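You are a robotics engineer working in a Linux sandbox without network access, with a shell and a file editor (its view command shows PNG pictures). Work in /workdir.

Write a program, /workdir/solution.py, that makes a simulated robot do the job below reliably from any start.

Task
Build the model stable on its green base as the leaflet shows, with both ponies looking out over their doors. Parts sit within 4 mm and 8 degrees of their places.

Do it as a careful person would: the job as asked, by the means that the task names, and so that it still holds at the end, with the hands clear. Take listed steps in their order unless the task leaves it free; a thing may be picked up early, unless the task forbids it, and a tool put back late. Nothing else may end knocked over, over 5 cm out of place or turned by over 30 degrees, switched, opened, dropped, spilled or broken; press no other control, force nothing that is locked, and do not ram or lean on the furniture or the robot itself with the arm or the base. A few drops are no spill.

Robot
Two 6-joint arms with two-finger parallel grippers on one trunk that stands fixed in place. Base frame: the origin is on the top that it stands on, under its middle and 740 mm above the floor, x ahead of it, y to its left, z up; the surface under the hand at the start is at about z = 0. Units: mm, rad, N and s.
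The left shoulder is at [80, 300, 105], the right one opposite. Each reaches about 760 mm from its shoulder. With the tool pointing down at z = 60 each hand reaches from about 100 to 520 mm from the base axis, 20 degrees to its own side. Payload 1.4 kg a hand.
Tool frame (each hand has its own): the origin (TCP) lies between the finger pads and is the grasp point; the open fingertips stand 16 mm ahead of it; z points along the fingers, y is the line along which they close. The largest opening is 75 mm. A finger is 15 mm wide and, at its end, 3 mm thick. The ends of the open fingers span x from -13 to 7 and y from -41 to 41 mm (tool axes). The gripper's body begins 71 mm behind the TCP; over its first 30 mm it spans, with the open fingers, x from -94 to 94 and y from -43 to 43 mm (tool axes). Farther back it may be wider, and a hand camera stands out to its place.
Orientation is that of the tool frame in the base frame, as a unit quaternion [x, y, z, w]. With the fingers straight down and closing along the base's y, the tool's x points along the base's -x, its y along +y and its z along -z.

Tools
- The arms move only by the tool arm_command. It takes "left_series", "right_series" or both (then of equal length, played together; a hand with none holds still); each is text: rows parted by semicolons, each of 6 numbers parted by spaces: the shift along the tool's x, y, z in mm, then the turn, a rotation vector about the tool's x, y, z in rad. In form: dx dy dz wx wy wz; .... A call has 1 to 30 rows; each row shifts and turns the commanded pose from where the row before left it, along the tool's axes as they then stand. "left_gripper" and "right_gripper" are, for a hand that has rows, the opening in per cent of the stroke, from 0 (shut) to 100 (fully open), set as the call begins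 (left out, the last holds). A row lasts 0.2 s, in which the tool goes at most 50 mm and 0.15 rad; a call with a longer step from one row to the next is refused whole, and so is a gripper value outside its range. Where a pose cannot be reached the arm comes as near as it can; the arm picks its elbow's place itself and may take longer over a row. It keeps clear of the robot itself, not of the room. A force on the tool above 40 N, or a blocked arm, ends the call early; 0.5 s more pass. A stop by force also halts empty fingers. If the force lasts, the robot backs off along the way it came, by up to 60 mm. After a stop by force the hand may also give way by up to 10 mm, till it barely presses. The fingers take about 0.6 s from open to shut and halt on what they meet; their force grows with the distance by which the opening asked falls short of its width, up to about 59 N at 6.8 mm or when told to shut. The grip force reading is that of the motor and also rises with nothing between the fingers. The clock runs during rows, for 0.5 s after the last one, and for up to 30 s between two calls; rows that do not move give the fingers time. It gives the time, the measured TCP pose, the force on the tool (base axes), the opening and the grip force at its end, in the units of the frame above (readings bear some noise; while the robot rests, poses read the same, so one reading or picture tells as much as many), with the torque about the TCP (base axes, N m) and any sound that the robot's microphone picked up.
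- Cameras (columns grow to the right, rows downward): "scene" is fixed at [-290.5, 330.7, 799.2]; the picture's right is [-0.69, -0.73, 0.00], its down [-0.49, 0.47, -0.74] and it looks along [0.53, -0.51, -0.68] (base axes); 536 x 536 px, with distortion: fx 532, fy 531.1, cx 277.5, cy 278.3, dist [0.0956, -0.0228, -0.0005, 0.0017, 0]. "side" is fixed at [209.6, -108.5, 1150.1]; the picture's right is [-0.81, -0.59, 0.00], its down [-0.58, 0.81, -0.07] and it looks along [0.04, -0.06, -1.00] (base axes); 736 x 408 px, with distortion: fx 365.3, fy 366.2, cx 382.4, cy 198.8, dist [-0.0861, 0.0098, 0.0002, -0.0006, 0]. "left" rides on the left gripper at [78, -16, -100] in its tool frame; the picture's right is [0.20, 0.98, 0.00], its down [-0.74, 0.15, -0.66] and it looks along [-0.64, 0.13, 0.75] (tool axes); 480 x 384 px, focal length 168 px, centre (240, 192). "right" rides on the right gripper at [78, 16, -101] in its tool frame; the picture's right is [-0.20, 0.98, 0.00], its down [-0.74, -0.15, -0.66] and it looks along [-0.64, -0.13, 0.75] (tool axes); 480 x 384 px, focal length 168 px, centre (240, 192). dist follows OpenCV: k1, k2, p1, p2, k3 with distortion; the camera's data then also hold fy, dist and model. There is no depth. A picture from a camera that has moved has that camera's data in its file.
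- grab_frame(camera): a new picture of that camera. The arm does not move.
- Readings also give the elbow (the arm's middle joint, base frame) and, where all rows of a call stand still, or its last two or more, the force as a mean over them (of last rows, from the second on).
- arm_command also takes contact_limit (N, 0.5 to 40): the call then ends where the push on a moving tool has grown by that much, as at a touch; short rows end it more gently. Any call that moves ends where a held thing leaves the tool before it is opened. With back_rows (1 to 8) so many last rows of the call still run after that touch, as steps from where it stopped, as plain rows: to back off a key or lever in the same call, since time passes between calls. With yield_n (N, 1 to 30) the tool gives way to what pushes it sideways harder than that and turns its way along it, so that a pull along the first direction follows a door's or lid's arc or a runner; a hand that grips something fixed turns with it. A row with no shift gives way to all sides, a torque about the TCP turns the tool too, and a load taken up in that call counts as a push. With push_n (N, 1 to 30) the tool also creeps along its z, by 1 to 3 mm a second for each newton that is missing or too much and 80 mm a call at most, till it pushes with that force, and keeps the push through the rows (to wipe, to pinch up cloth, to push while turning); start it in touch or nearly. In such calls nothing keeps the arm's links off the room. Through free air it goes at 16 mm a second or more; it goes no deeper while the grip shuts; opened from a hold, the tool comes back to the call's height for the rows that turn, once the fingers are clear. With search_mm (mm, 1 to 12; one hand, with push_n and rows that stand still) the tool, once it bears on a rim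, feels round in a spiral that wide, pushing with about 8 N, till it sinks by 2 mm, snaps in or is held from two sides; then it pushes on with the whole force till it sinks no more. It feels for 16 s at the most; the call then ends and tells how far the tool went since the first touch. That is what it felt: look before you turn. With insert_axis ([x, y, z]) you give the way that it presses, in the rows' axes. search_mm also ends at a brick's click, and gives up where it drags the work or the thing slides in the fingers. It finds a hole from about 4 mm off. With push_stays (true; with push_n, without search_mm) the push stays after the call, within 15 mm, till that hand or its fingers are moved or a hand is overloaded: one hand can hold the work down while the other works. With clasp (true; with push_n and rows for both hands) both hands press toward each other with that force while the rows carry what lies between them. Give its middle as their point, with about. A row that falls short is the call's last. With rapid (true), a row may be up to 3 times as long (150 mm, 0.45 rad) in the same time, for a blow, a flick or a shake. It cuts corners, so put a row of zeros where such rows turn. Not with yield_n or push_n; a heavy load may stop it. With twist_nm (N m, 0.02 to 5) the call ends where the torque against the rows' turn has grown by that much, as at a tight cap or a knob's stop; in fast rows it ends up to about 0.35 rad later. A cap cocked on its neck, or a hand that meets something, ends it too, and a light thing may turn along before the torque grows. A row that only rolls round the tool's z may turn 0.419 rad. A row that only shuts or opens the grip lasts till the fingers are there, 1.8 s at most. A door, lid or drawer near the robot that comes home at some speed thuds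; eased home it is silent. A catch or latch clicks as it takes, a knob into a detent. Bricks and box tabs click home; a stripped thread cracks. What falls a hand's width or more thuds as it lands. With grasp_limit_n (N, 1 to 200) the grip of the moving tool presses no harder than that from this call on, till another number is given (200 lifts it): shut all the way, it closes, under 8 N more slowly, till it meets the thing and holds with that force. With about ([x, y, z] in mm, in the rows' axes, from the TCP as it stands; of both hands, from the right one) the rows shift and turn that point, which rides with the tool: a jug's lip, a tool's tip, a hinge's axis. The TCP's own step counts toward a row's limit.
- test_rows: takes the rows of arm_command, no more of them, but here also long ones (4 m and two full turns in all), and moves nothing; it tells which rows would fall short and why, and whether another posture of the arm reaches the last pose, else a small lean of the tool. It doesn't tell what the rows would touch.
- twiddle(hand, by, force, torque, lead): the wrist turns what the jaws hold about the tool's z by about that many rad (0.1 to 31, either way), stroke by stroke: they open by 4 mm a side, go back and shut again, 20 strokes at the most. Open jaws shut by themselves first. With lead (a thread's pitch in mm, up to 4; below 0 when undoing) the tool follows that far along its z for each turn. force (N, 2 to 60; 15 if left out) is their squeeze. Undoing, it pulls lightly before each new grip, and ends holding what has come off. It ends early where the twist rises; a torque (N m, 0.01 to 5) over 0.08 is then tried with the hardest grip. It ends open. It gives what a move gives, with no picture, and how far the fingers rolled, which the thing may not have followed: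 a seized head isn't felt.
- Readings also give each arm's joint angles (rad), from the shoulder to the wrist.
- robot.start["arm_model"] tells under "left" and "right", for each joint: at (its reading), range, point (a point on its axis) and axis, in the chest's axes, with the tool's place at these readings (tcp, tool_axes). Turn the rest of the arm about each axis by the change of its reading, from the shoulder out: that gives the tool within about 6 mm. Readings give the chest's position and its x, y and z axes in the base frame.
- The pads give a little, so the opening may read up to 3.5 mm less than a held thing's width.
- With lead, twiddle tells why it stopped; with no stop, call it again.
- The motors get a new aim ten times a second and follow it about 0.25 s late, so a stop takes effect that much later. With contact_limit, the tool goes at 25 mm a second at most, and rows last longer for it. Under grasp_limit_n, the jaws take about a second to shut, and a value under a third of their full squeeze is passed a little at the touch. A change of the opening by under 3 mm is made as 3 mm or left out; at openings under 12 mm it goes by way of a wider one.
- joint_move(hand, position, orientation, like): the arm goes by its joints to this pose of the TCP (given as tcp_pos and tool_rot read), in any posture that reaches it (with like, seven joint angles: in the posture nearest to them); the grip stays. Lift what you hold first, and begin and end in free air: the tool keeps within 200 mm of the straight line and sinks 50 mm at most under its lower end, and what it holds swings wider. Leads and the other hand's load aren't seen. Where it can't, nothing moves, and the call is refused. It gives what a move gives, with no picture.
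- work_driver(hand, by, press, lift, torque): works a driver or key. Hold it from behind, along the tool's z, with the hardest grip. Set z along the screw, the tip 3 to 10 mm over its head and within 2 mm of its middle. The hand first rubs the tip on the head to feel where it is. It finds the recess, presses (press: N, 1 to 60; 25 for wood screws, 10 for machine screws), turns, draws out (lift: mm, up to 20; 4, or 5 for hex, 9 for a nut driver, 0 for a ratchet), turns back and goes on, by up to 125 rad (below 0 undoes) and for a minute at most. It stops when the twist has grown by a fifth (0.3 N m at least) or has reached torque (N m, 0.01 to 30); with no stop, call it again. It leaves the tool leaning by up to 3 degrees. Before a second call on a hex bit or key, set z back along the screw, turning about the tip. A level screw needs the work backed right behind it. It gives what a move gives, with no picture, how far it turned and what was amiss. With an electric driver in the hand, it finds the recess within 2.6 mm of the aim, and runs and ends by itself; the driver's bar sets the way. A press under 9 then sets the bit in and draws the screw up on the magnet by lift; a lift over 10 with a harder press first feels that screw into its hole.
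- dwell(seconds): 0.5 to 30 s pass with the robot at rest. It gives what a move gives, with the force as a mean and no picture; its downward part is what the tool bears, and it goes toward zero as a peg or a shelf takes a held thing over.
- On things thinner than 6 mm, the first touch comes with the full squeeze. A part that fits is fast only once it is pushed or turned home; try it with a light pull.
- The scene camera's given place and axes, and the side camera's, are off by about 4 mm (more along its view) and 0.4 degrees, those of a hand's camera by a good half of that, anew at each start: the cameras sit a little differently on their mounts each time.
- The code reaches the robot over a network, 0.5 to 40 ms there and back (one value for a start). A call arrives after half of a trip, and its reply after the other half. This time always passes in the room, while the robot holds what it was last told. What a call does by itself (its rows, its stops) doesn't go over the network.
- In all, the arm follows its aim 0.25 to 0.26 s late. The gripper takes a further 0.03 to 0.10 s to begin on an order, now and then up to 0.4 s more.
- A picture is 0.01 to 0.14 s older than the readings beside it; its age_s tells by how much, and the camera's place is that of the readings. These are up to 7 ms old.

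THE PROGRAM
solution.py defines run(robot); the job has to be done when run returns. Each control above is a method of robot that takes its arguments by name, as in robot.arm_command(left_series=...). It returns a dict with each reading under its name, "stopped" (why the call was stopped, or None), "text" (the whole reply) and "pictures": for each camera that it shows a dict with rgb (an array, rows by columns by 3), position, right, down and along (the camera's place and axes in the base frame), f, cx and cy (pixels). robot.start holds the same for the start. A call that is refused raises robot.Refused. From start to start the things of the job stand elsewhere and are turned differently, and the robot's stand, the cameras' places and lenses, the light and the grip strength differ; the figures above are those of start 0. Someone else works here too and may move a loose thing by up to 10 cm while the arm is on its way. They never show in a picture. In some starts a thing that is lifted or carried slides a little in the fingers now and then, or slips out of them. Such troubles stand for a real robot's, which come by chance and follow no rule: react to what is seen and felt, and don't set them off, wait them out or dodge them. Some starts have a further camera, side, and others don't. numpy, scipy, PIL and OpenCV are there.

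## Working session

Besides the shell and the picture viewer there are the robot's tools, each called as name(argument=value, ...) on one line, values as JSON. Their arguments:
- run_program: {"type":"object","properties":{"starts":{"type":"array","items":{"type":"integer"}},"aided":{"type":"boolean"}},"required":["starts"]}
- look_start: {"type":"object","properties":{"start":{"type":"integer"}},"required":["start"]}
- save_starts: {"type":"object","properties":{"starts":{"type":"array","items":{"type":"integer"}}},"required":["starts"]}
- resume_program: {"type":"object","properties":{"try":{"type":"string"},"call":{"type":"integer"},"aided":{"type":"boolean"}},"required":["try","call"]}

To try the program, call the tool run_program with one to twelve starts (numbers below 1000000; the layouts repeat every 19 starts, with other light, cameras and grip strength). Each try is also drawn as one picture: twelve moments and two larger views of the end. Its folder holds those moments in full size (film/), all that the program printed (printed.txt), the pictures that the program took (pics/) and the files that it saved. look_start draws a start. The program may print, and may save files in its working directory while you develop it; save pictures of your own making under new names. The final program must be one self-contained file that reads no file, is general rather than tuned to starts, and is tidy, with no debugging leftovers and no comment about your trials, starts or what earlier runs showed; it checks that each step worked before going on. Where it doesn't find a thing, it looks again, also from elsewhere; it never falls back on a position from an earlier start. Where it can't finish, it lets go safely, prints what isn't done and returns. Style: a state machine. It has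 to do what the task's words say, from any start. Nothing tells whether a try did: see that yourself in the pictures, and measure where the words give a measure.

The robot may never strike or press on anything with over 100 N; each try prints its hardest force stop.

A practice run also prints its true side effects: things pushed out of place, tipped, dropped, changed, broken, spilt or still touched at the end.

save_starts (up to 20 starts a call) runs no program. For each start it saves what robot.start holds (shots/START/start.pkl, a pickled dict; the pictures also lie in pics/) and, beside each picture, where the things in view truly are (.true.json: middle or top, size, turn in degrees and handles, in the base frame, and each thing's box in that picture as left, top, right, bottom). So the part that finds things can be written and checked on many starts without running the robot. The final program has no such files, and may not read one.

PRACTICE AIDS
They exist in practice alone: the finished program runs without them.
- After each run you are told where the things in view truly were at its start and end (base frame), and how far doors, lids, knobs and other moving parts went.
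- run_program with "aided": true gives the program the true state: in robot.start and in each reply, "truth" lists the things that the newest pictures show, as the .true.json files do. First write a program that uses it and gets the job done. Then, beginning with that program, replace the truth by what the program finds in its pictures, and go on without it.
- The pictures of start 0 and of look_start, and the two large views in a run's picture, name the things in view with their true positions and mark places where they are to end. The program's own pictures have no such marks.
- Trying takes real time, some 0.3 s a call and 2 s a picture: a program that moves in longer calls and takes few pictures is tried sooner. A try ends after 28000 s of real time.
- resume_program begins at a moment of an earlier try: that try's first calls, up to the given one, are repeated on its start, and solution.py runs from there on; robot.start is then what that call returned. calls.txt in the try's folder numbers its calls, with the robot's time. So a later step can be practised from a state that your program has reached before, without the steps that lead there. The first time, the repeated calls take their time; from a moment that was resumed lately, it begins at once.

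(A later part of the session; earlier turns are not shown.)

View /workdir/tmp/m.png

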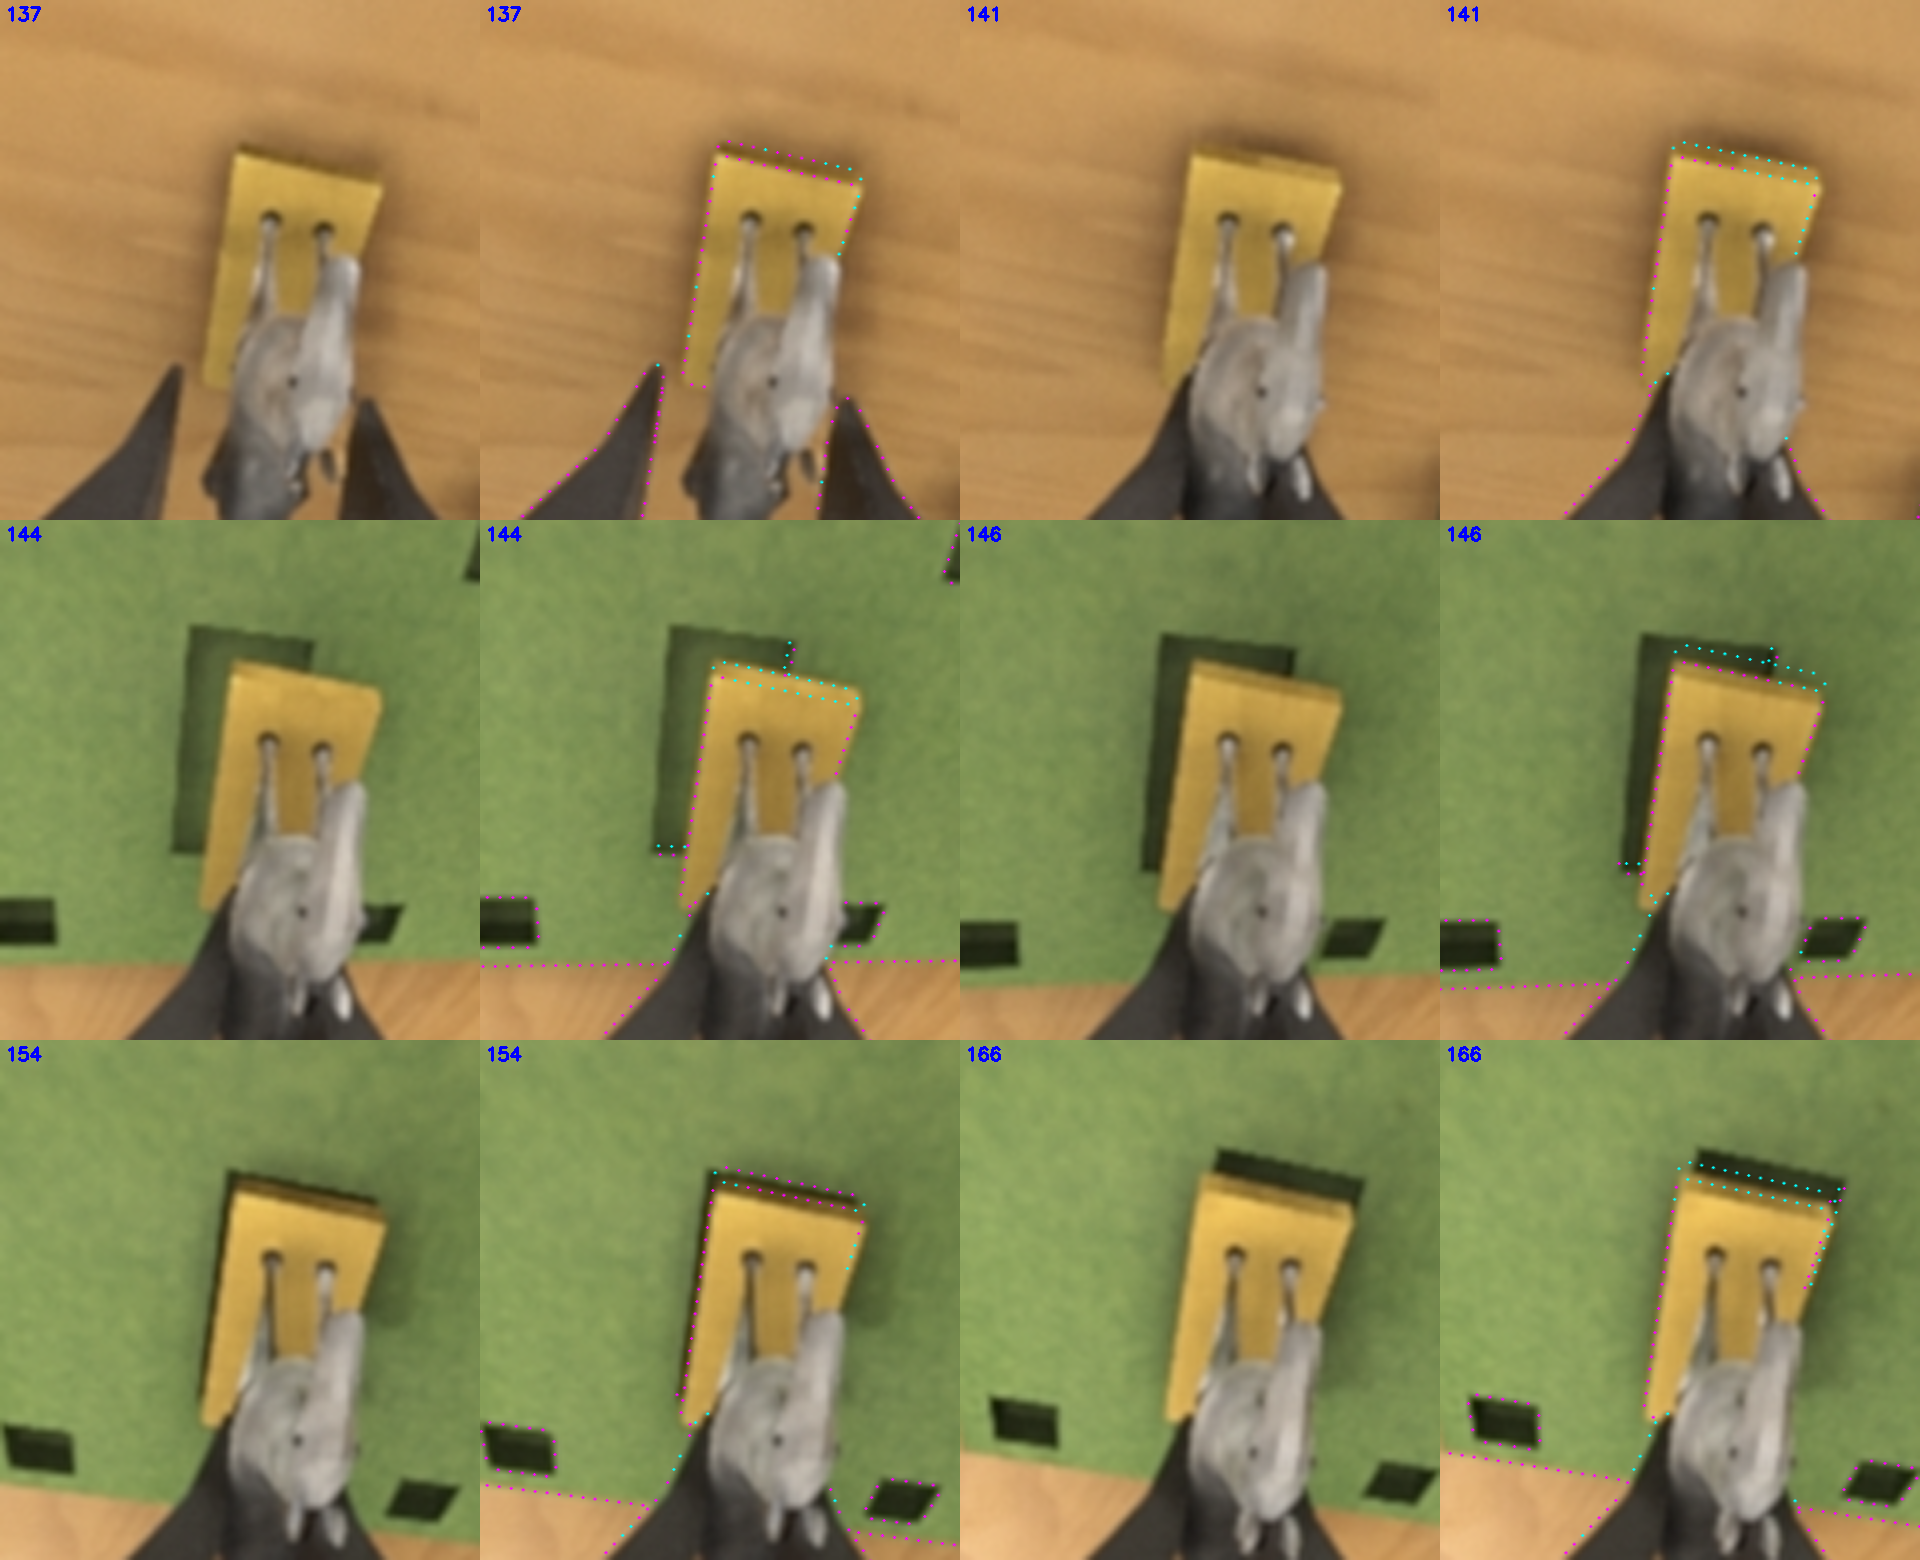

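```bash
cd /workdir; wc -l src/*.py dev/*.py; ls runs | tail -20
```

```text
   165 src/10_math.py
   225 src/20_shapes.py
   394 src/30_vision.py
   151 src/35_finding.py
   172 src/40_space.py
   111 src/45_parts.py
   171 src/50_arm.py
   176 src/60_room.py
   131 src/70_plan.py
   225 src/80_handling.py
    69 src/90_job.py
    73 dev/ba.py
    67 dev/exp.py
    57 dev/fake.py
   125 dev/fit.py
    66 dev/h.py
    68 dev/k.py
  2010 dev/lib.py
    39 dev/off.py
    23 dev/truth.py
    73 dev/v.py
    92 dev/v0.py
    34 dev/x.py
  4717 total
019_start2
019_start4
020_start2
020_start4
021_start2
021_start4
022_start4
023_start4
024_start4
025_start2
026_start100
026_start101
026_start102
026_start104
026_start105
026_start106
026_start107
026_start108
026_start109
026_start111
```

```bash
cd /workdir; cat src/10_math.py src/20_shapes.py
```

```text
"""Builds the model stable as its leaflet shows.

Lengths are in mm and angles in rad. Poses are 4 x 4 matrices, in the robot's base frame unless said otherwise.
"""
import functools
import itertools

import cv2
import numpy as np
from scipy.linalg import expm
from scipy.spatial import ConvexHull
from scipy.spatial.transform import Rotation

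DEG = np.pi / 180
UP = np.array([0.0, 0.0, 1.0])
norm = np.linalg.norm


# ---------------------------------------------------------------- poses

def pose(R=np.eye(3), p=(0, 0, 0)):
    T = np.eye(4)
    T[:3, :3], T[:3, 3] = R, p
    return T


def shift(x=0.0, y=0.0, z=0.0):
    return pose(p=(x, y, z))


def rot_x(a):
    c, s = np.cos(a), np.sin(a)
    return np.array([[1, 0, 0, 0], [0, c, -s, 0], [0, s, c, 0], [0, 0, 0, 1]])


def rot_y(a):
    c, s = np.cos(a), np.sin(a)
    return np.array([[c, 0, s, 0], [0, 1, 0, 0], [-s, 0, c, 0], [0, 0, 0, 1]])


def rot_z(a):
    c, s = np.cos(a), np.sin(a)
    return np.array([[c, -s, 0, 0], [s, c, 0, 0], [0, 0, 1, 0], [0, 0, 0, 1]])


def flat(x, y, yaw, z=0.0):
    """An upright pose."""
    return shift(x, y, z) @ rot_z(yaw)


def span(a, b):
    """The upright pose midway between two points, with its x from a to b."""
    x, y, z = (a + b) / 2
    return flat(x, y, np.arctan2(b[1] - a[1], b[0] - a[0]), z)


def twist(d):
    """The pose for a shift d[:3] and a rotation vector d[3:]."""
    return pose(cv2.Rodrigues(np.array(d[3:], float))[0], d[:3])


def untwist(T):
    return np.r_[T[:3, 3], Rotation.from_matrix(T[:3, :3]).as_rotvec()]


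def inverse(T):
    return pose(T[:3, :3].T, -T[:3, :3].T @ T[:3, 3])


def apply(T, points):
    return np.asarray(points, float) @ T[:3, :3].T + T[:3, 3]


def about(point, T):
    """The motion T, carried out about a point instead of the origin."""
    return pose(p=point) @ T @ pose(p=-np.asarray(point, float))


def skew(v):
    return np.array([[0, -v[2], v[1]], [v[2], 0, -v[0]], [-v[1], v[0], 0]])


def adjoint(T):
    """Turns a small twist in the frame T into the same motion in the outer frame."""
    A = np.zeros((6, 6))
    A[:3, :3] = A[3:, 3:] = T[:3, :3]
    A[:3, 3:] = skew(T[:3, 3]) @ T[:3, :3]
    return A


def heading(T):
    return np.arctan2(T[1, 0] - T[0, 1], T[0, 0] + T[1, 1])


def lean(T):
    return np.arccos(np.clip(T[2, 2], -1, 1))


def wrap(a):
    return (a + np.pi) % (2 * np.pi) - np.pi


def apart(A, B):
    """The distance and the angle between two poses."""
    cosine = (np.sum(A[:3, :3] * B[:3, :3]) - 1) / 2
    return norm(A[:3, 3] - B[:3, 3]), np.arccos(np.clip(cosine, -1, 1))


def line(A, B, mm=10.0, rad=0.05):
    """Poses along the straight way from A to B, without A."""
    turn, way = untwist(inverse(A) @ B)[3:], B[:3, 3] - A[:3, 3]
    count = max(1, int(np.ceil(max(norm(way) / mm, norm(turn) / rad))))
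    return [pose(p=way * k / count) @ A @ twist(np.r_[0, 0, 0, turn * k / count]) for k in range(1, count + 1)]


# ---------------------------------------------------------------- the arms' kinematics

SIDES = {"left": 1.0, "right": -1.0}
UPPER_ARM, FOREARM, WRIST, TOOL = 264.0, np.array([-60.0, 0.0, 245.0]), 74.0, np.array([44.0, 0.0, 166.3])
JOINT_AXES = (2, 1, 1, 1, 0, 2)
JOINT_LOW = np.array([-2.5, -1.5359, 0.45, -1.5359, -1.5359, -2.0595])
JOINT_HIGH = np.array([2.5, 2.0595, 3.054, 1.5359, 1.5359, 2.0595])
SHOULDERS = {side: np.array([60.0, 300.0 * sign, 105.0]) for side, sign in SIDES.items()}


def links(shoulder, q):
    """The frames of the six joints and that of the tool."""
    steps = (pose(p=shoulder) @ rot_z(q[0]), shift(20) @ rot_y(q[1]), shift(z=UPPER_ARM) @ rot_y(q[2]),
             pose(p=FOREARM) @ rot_y(q[3]), shift(z=WRIST) @ rot_x(q[4]), rot_z(q[5]), pose(p=TOOL))
    return list(itertools.accumulate(steps, np.matmul))


def forward(shoulder, q):
    return links(shoulder, q)[-1]


def solve(shoulder, T, margin=0.0):
    """The joint angles for a pose of the tool, or None if they are not that far within their limits."""
    wrist = T[:3, 3] - T[:3, :3] @ TOOL - shoulder
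    yaw = np.arctan2(wrist[1], wrist[0])
    M = rot_z(-yaw) @ T
    pitch = np.arctan2(M[0, 2], M[2, 2]) % (2 * np.pi)
    r, z = np.hypot(wrist[0], wrist[1]) - 20 - WRIST * np.sin(pitch), wrist[2] - WRIST * np.cos(pitch)
    forearm = np.hypot(FOREARM[0], FOREARM[2])
    cosine = (r * r + z * z - UPPER_ARM ** 2 - forearm ** 2) / (2 * UPPER_ARM * forearm)
    if abs(cosine) > 1:
        return None
    bend = np.arccos(cosine)
    upper = np.arctan2(r, z) - np.arctan2(forearm * np.sin(bend), UPPER_ARM + forearm * cosine)
    elbow = bend + np.arctan2(-FOREARM[0], FOREARM[2])
    q = np.array([yaw, upper, elbow, pitch - upper - elbow, -np.arcsin(np.clip(M[1, 2], -1, 1)),
                  np.arctan2(M[1, 0], M[1, 1])])
    return q if slack(q) >= margin else None


def slack(q):
    """How far the nearest joint is from its limit."""
    return min((q - JOINT_LOW).min(), (JOINT_HIGH - q).min())


def joint_motions(shoulder, q):
    """The tool's twist in the base frame for a turn of each joint (6 x 6)."""
    frames = np.array(links(shoulder, q)[:6])
    axes = frames[np.arange(6), :3, JOINT_AXES]
    return np.vstack([np.cross(frames[:, :3, 3], axes).T, axes.T])
# ---------------------------------------------------------------- shapes

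PAINTS = {
    "table": (202, 163, 112), "rack": (195, 165, 120), "rack side": (150, 118, 76), "hole": (70, 50, 25),
    "grass": (112, 152, 92), "grass side": (62, 80, 46), "socket": (50, 68, 42), "straw": (182, 160, 88),
    "straw side": (105, 88, 35), "white": (170, 168, 164), "white top": (228, 228, 226), "groove": (76, 75, 73),
    "red": (98, 30, 34), "red top": (190, 78, 80), "tan": (120, 94, 58), "tan top": (235, 208, 155),
    "green": (42, 68, 46), "green top": (76, 120, 94), "bars": (55, 50, 48), "slate": (88, 94, 106),
    "water": (105, 165, 220), "zinc": (195, 197, 203), "zinc side": (80, 72, 60), "gold": (150, 110, 25),
    "finger": (56, 56, 57), "paper": (205, 203, 195), "brown coat": (105, 52, 28), "grey coat": (170, 167, 162),
    "unknown": (128, 128, 128),
}
PAINT = {name: index for index, name in enumerate(PAINTS)}
ROUGH = PAINT["brown coat"]  # From this paint on, faces are too inexact to have edges that count.


class Shape:
    """Painted faces (a corner and two sides, turning left when seen from outside), edges, and boxes that fill it."""

    def __init__(self):
        self.faces, self.three, self.paints, self.edges, self.solids = [], [], [], [], []
        self.corners = self.telling = None

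    def face(self, corner, u, v, paint, three=False):
        self.faces.append(np.array([corner, u, v], float))
        self.three.append(three)
        self.paints.append(PAINT[paint])

    def outline(self, points):
        self.edges += [np.array([a, b], float) for a, b in zip(points, np.roll(points, -1, 0))]

    def polygon(self, points, paint):
        points = np.array(points, float)
        for b, c in zip(points[1:], points[2:]):
            self.face(points[0], b - points[0], c - points[0], paint, three=True)
        self.outline(points)

    def patch(self, corner, u, v, paint):
        self.face(corner, u, v, paint)
        self.outline(np.array(corner) + np.array([np.zeros(3), u, np.add(u, v), v]))

    def box(self, low, high, paint, top=None, holes=(), solid=True):
        """A box; each hole in its top is (x, y, length, width, depth, the walls' paint, the floor's)."""
        low, size = np.array(low, float), np.subtract(high, low)
        sides = np.diag(size)
        for k in range(3):
            u, v = sides[(k + 1) % 3], sides[(k + 2) % 3]
            self.patch(low, v, u, paint)
            if k < 2:
                self.patch(low + sides[k], u, v, paint)
        self.pierced_top(low, high, top or paint, holes)
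        if solid:
            self.solid(low, high)
        return self

    def pierced_top(self, low, high, paint, holes):
        spans = [(x - dx / 2, x + dx / 2, y - dy / 2, y + dy / 2) for x, y, dx, dy, *_ in holes]
        for y0, y1 in itertools.pairwise(sorted({low[1], high[1], *(y for span in spans for y in span[2:])})):
            cuts = sorted(x for span in spans if span[2] < (y0 + y1) / 2 < span[3] for x in span[:2])
            for x0, x1 in np.reshape([low[0], *cuts, high[0]], (-1, 2)):
                self.face((x0, y0, high[2]), (x1 - x0, 0, 0), (0, y1 - y0, 0), paint)
        for (x0, x1, y0, y1), (*_, depth, wall, floor) in zip(spans, holes):
            rim = np.array([(x0, y0, high[2]), (x1, y0, high[2]), (x1, y1, high[2]), (x0, y1, high[2])])
            for a, b in zip(rim, np.roll(rim, -1, 0)):
                self.patch(a, b - a, -depth * UP, wall)
            self.face(rim[0] - depth * UP, rim[1] - rim[0], rim[3] - rim[0], floor)

    def hull(self, points, paint):
        """The convex hull of some points."""
        points = np.array(points, float)
        hull = ConvexHull(points)
        for corners, plane in zip(points[hull.simplices], hull.equations):
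            outward = np.cross(corners[1] - corners[0], corners[2] - corners[0]) @ plane[:3] > 0
            self.polygon(corners if outward else corners[::-1], paint)
        return self

    def solid(self, low, high, T=np.eye(4)):
        self.solids.append((T @ pose(p=np.add(low, high) / 2), np.subtract(high, low) / 2))
        return self

    def dots(self, count, random):
        """Random points of its telling paints: places, normals as long as the area that each stands for, paints."""
        normals = np.cross(self.faces[:, 1], self.faces[:, 2]) * (1 - self.three[:, None] / 2)
        areas = norm(normals, axis=1)
        areas *= (normals[:, 2] > -0.9 * areas) & np.isin(self.paints, self.telling)
        face = random.choice(len(areas), count, p=areas / areas.sum())
        parts = random.random((count, 2))
        parts = np.where((self.three[face] * parts.sum(1) > 1)[:, None], 1 - parts, parts)
        places = self.faces[face, 0] + np.einsum("nk,nkj->nj", parts, self.faces[face, 1:])
        return places, normals[face] / areas[face, None] * areas.sum() / count, self.paints[face]

    def done(self, *telling):
        """Ends the description; the telling paints are those by which the shape is sought."""
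        self.telling = [PAINT[paint] for paint in telling]
        self.faces, self.paints = np.array(self.faces), np.array(self.paints)
        self.three = np.array(self.three, np.float32)
        unique = {tuple(sorted(map(tuple, np.round(edge, 4)))): edge for edge in self.edges}
        self.edges = np.array(list(unique.values()))
        self.corners = np.array(list(itertools.product(*zip(self.edges.min((0, 1)), self.edges.max((0, 1))))))
        return self


# The kit. Each part's origin is the middle of its underside; the stable's front is the base's -y.
BASE_TOP, SOCKET_DEPTH, RECESS_DEPTH, RACK_TOP, RACK_FLOOR = 16.0, 11.0, 4.3, 19.5, 5.0
POST_HEIGHT, PANEL_HALF, WALL_HEIGHT, DOOR_HEIGHT = 117.0, 50.5, 100.0, 56.0
SOCKETS = [(x, y) for y in (80, -30) for x in (-110, 0, 110)]
STALLS, TROUGH_PLACE = [(-55, 25), (55, 25)], (55, -72)
POST_HOLES, VANE_HOLE = [48.0 * (k - 2.5) for k in range(6)], 163.2
PANEL_SLOTS = [39.0 * (3 - k) for k in range(7)]
CUPOLA_HALF, CUPOLA_TOP = 13.0, 72.0


def base_shape():
    holes = [(x, y, 18.8, 18.8, SOCKET_DEPTH, "socket", "socket") for x, y in SOCKETS]
    holes += [(x, y, 29.4, 59.4, RECESS_DEPTH, "socket", "grass") for x, y in STALLS]
    holes += [(*TROUGH_PLACE, 51.4, 23.4, RECESS_DEPTH, "socket", "grass")]
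    return Shape().box((-130, -97, 0), (130, 97, BASE_TOP), "grass side", "grass", holes).done("grass")


def post_rack_shape():
    depth = RACK_TOP - RACK_FLOOR
    holes = [(x, 0, 20.4, 20.4, depth, "hole", "hole") for x in POST_HOLES] + [(VANE_HOLE, 0, 7.4, 7.4, depth, "hole", "hole")]
    return Shape().box((-139, -24, 0), (177, 24, RACK_TOP), "rack side", "rack", holes).done("rack", "rack side")


def panel_rack_shape():
    holes = [(0, y, 104.5, 7.2, RACK_TOP - RACK_FLOOR, "hole", "hole") for y in PANEL_SLOTS]
    return Shape().box((-58.1, -135.4, 0), (58.1, 135.4, RACK_TOP), "rack side", "rack", holes).done()


def post_shape():
    shape = Shape().box((-9, -9, 0), (9, 9, SOCKET_DEPTH), "white", solid=False)
    shape.box((-4.1, -4.1, SOCKET_DEPTH), (4.1, 4.1, POST_HEIGHT), "groove", "white top", solid=False)
    for x, y in itertools.product((-9, 2.85), repeat=2):
        shape.box((x, y, SOCKET_DEPTH), (x + 6.15, y + 6.15, POST_HEIGHT), "white", "white top", solid=False)
    return shape.solid((-9, -9, 0), (9, 9, POST_HEIGHT)).done("white")


def panel_shape(paint, height, prints, *telling):
    """A panel with prints (half width, bottom, top, paint) on both faces, each over the one before."""
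    shape = Shape().box((-PANEL_HALF, -2.5, 0), (PANEL_HALF, 2.5, height), paint, paint + " top")
    for layer, (half, bottom, top, colour) in enumerate(prints, 1):
        for sign in (1, -1):
            shape.patch((-half * sign, -(2.5 + 0.01 * layer) * sign, bottom), (2 * half * sign, 0, 0),
                        (top - bottom) * UP, colour)
    return shape.done(*telling)


def roof_shape():
    shape, half, wide, eave, ridge, slab = Shape(), 130.0, 78.0, 10.5, 47.0, 2.6
    for sign in (1, -1):
        slope, along = np.array([0, -wide * sign, eave - ridge]), (2 * half * sign, 0, 0)
        shape.patch((-half * sign, 0, ridge), slope, along, "slate")
        shape.patch((-half * sign, -wide * sign, eave), -slab * UP, along, "slate")
        shape.patch((half * sign, 0, ridge), slope, -slab * UP, "slate")
        shape.patch((half * sign, 0, ridge), -slab * UP, slope * [1, -1, 1], "slate")
        shape.polygon([(126.7 * sign, -76 * sign, 8), (126.7 * sign, 76 * sign, 8), (126.7 * sign, 0, 44)], "red")
        shape.solid((-half, -86, -10), (half, 0, 0),
                    rot_z(np.pi * (sign < 0)) @ shift(z=ridge) @ rot_x(np.arctan2(ridge - eave, wide)))
    shape.box((-127, -72, 0), (127, 72, 8), "white")
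    return shape.box((-CUPOLA_HALF, -CUPOLA_HALF, 38), (CUPOLA_HALF, CUPOLA_HALF, CUPOLA_TOP), "white", "white top",
                     [(0, 0, 7, 7, 14, "groove", "groove")]).done("slate")


def trough_shape():
    shape = Shape().box((-25, -11, 0), (25, 11, 20), "zinc side", "zinc")
    shape.patch((-22.8, -8.8, 20.01), (45.6, 0, 0), (0, 17.6, 0), "water")
    return shape.done("water")


def wall_shape():
    return panel_shape("red", WALL_HEIGHT, [(50.4, 95.2, 99.9, "white"), (17.2, 53, 82.5, "white"),
                                            (14.5, 55.5, 80, "unknown")], "red", "red top")


def divider_shape():
    return panel_shape("tan", WALL_HEIGHT, [(42.5, 59.2, 92.5, "bars")])


def door_shape():
    return panel_shape("green", DOOR_HEIGHT, [(44, 0, 55, "white"), (38, 5, 50, "unknown")], "green top")


def leaflet_shape():
    """A card that leans back on its stand; its origin is the middle of its lower edge."""
    shape, slope = Shape(), np.array([151.0, 0, 262.0])
    shape.patch((0, 212.4, 0), (0, -424.8, 0), 0.4 * slope, "paper")
    shape.patch((0, 212.4, 0) + 0.4 * slope, (0, -424.8, 0), 0.6 * slope, "unknown")
    return shape.solid((0, -213, 0), (90, 213, 303), rot_y(np.arctan2(slope[0], slope[2]))).done("paper")


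def pony_shape(coat):
    shape = Shape().box((-29, -14, 0), (29, 14, 6.2), "straw side", "straw")
    for points in ([(-25, 6, 38), (-25, 6, 53), (-16, 9, 37), (-16, 9, 55), (22, 7, 37), (22, 7, 54)],
                   [(10, 4, 52), (24, 4, 45), (25, 2, 76), (33, 3, 66)], [(29, 3, 77), (31, 3, 65), (47, 2, 62)]):
        shape.hull(points + [(x, -y, z) for x, y, z in points], coat)
    shape.box((-36, -1.5, 24), (-25, 1.5, 55), "unknown").solid((-24, -9, 6), (23, 9, 56))
    return shape.solid((12, -4, 56), (38, 4, 79)).solid((38, -3.5, 58), (47, 3.5, 70)).done(coat, "straw")


def vane_shape():
    """A round stem under an arrow that points along x, with a horse on it."""
    ring = np.array([(np.cos(a), np.sin(a)) for a in np.arange(12) * np.pi / 6])
    shape = Shape().hull([(x, y, z) for x, y in 3 * ring for z in (0, 44.5)], "gold")
    shape.hull([(x, y, 46 + z) for y, z in 1.7 * ring[::2] for x in (-18, 15.5)], "gold")
    shape.hull([(15.5, y, 46 + z) for y, z in 4.5 * ring[::2]] + [(23, 0, 46)], "gold")
    shape.box((-15, -3, 49), (9, 3, 67), "unknown", solid=False).box((4, -1.5, 67), (16, 1.5, 75), "unknown", solid=False)
    return shape.solid((-3, -3, 0), (3, 3, 44)).solid((-18, -3, 44), (16, 3, 75)).solid((15, -4, 42), (23, 4, 50)).done("gold")


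# Cuts through a finger: z, x of the camera's side, x of the back, y of the inner face and of the outer.
FINGER = np.array([(16, 4.8, -4.3, 0, 3), (3, 5.4, -17.5, 0, 5), (-11.5, 5.4, -29.5, 0.7, 7.5),
                   (-44.8, 5.7, -60.4, 2.9, 21.3), (-52.3, 5.7, -74, 2.9, 24.3)])


def finger_shape(sign):
    cuts = [np.array([(front, inner, z), (front, outer, z), (back, min(outer, 8), z), (back, inner, z)])[::sign]
            * (1, sign, 1) for z, front, back, inner, outer in FINGER]
    shape = Shape()
    shape.polygon(cuts[0], "finger")
    for a, b in itertools.pairwise(cuts):
        for k in range(4):
            shape.polygon([a[k - 1], b[k - 1], b[k]], "finger")
            shape.polygon([a[k - 1], b[k], a[k]], "finger")
    return shape.box((-90, min(0, 27 * sign), -70), (8, max(0, 27 * sign), -52.3), "unknown").done()
```

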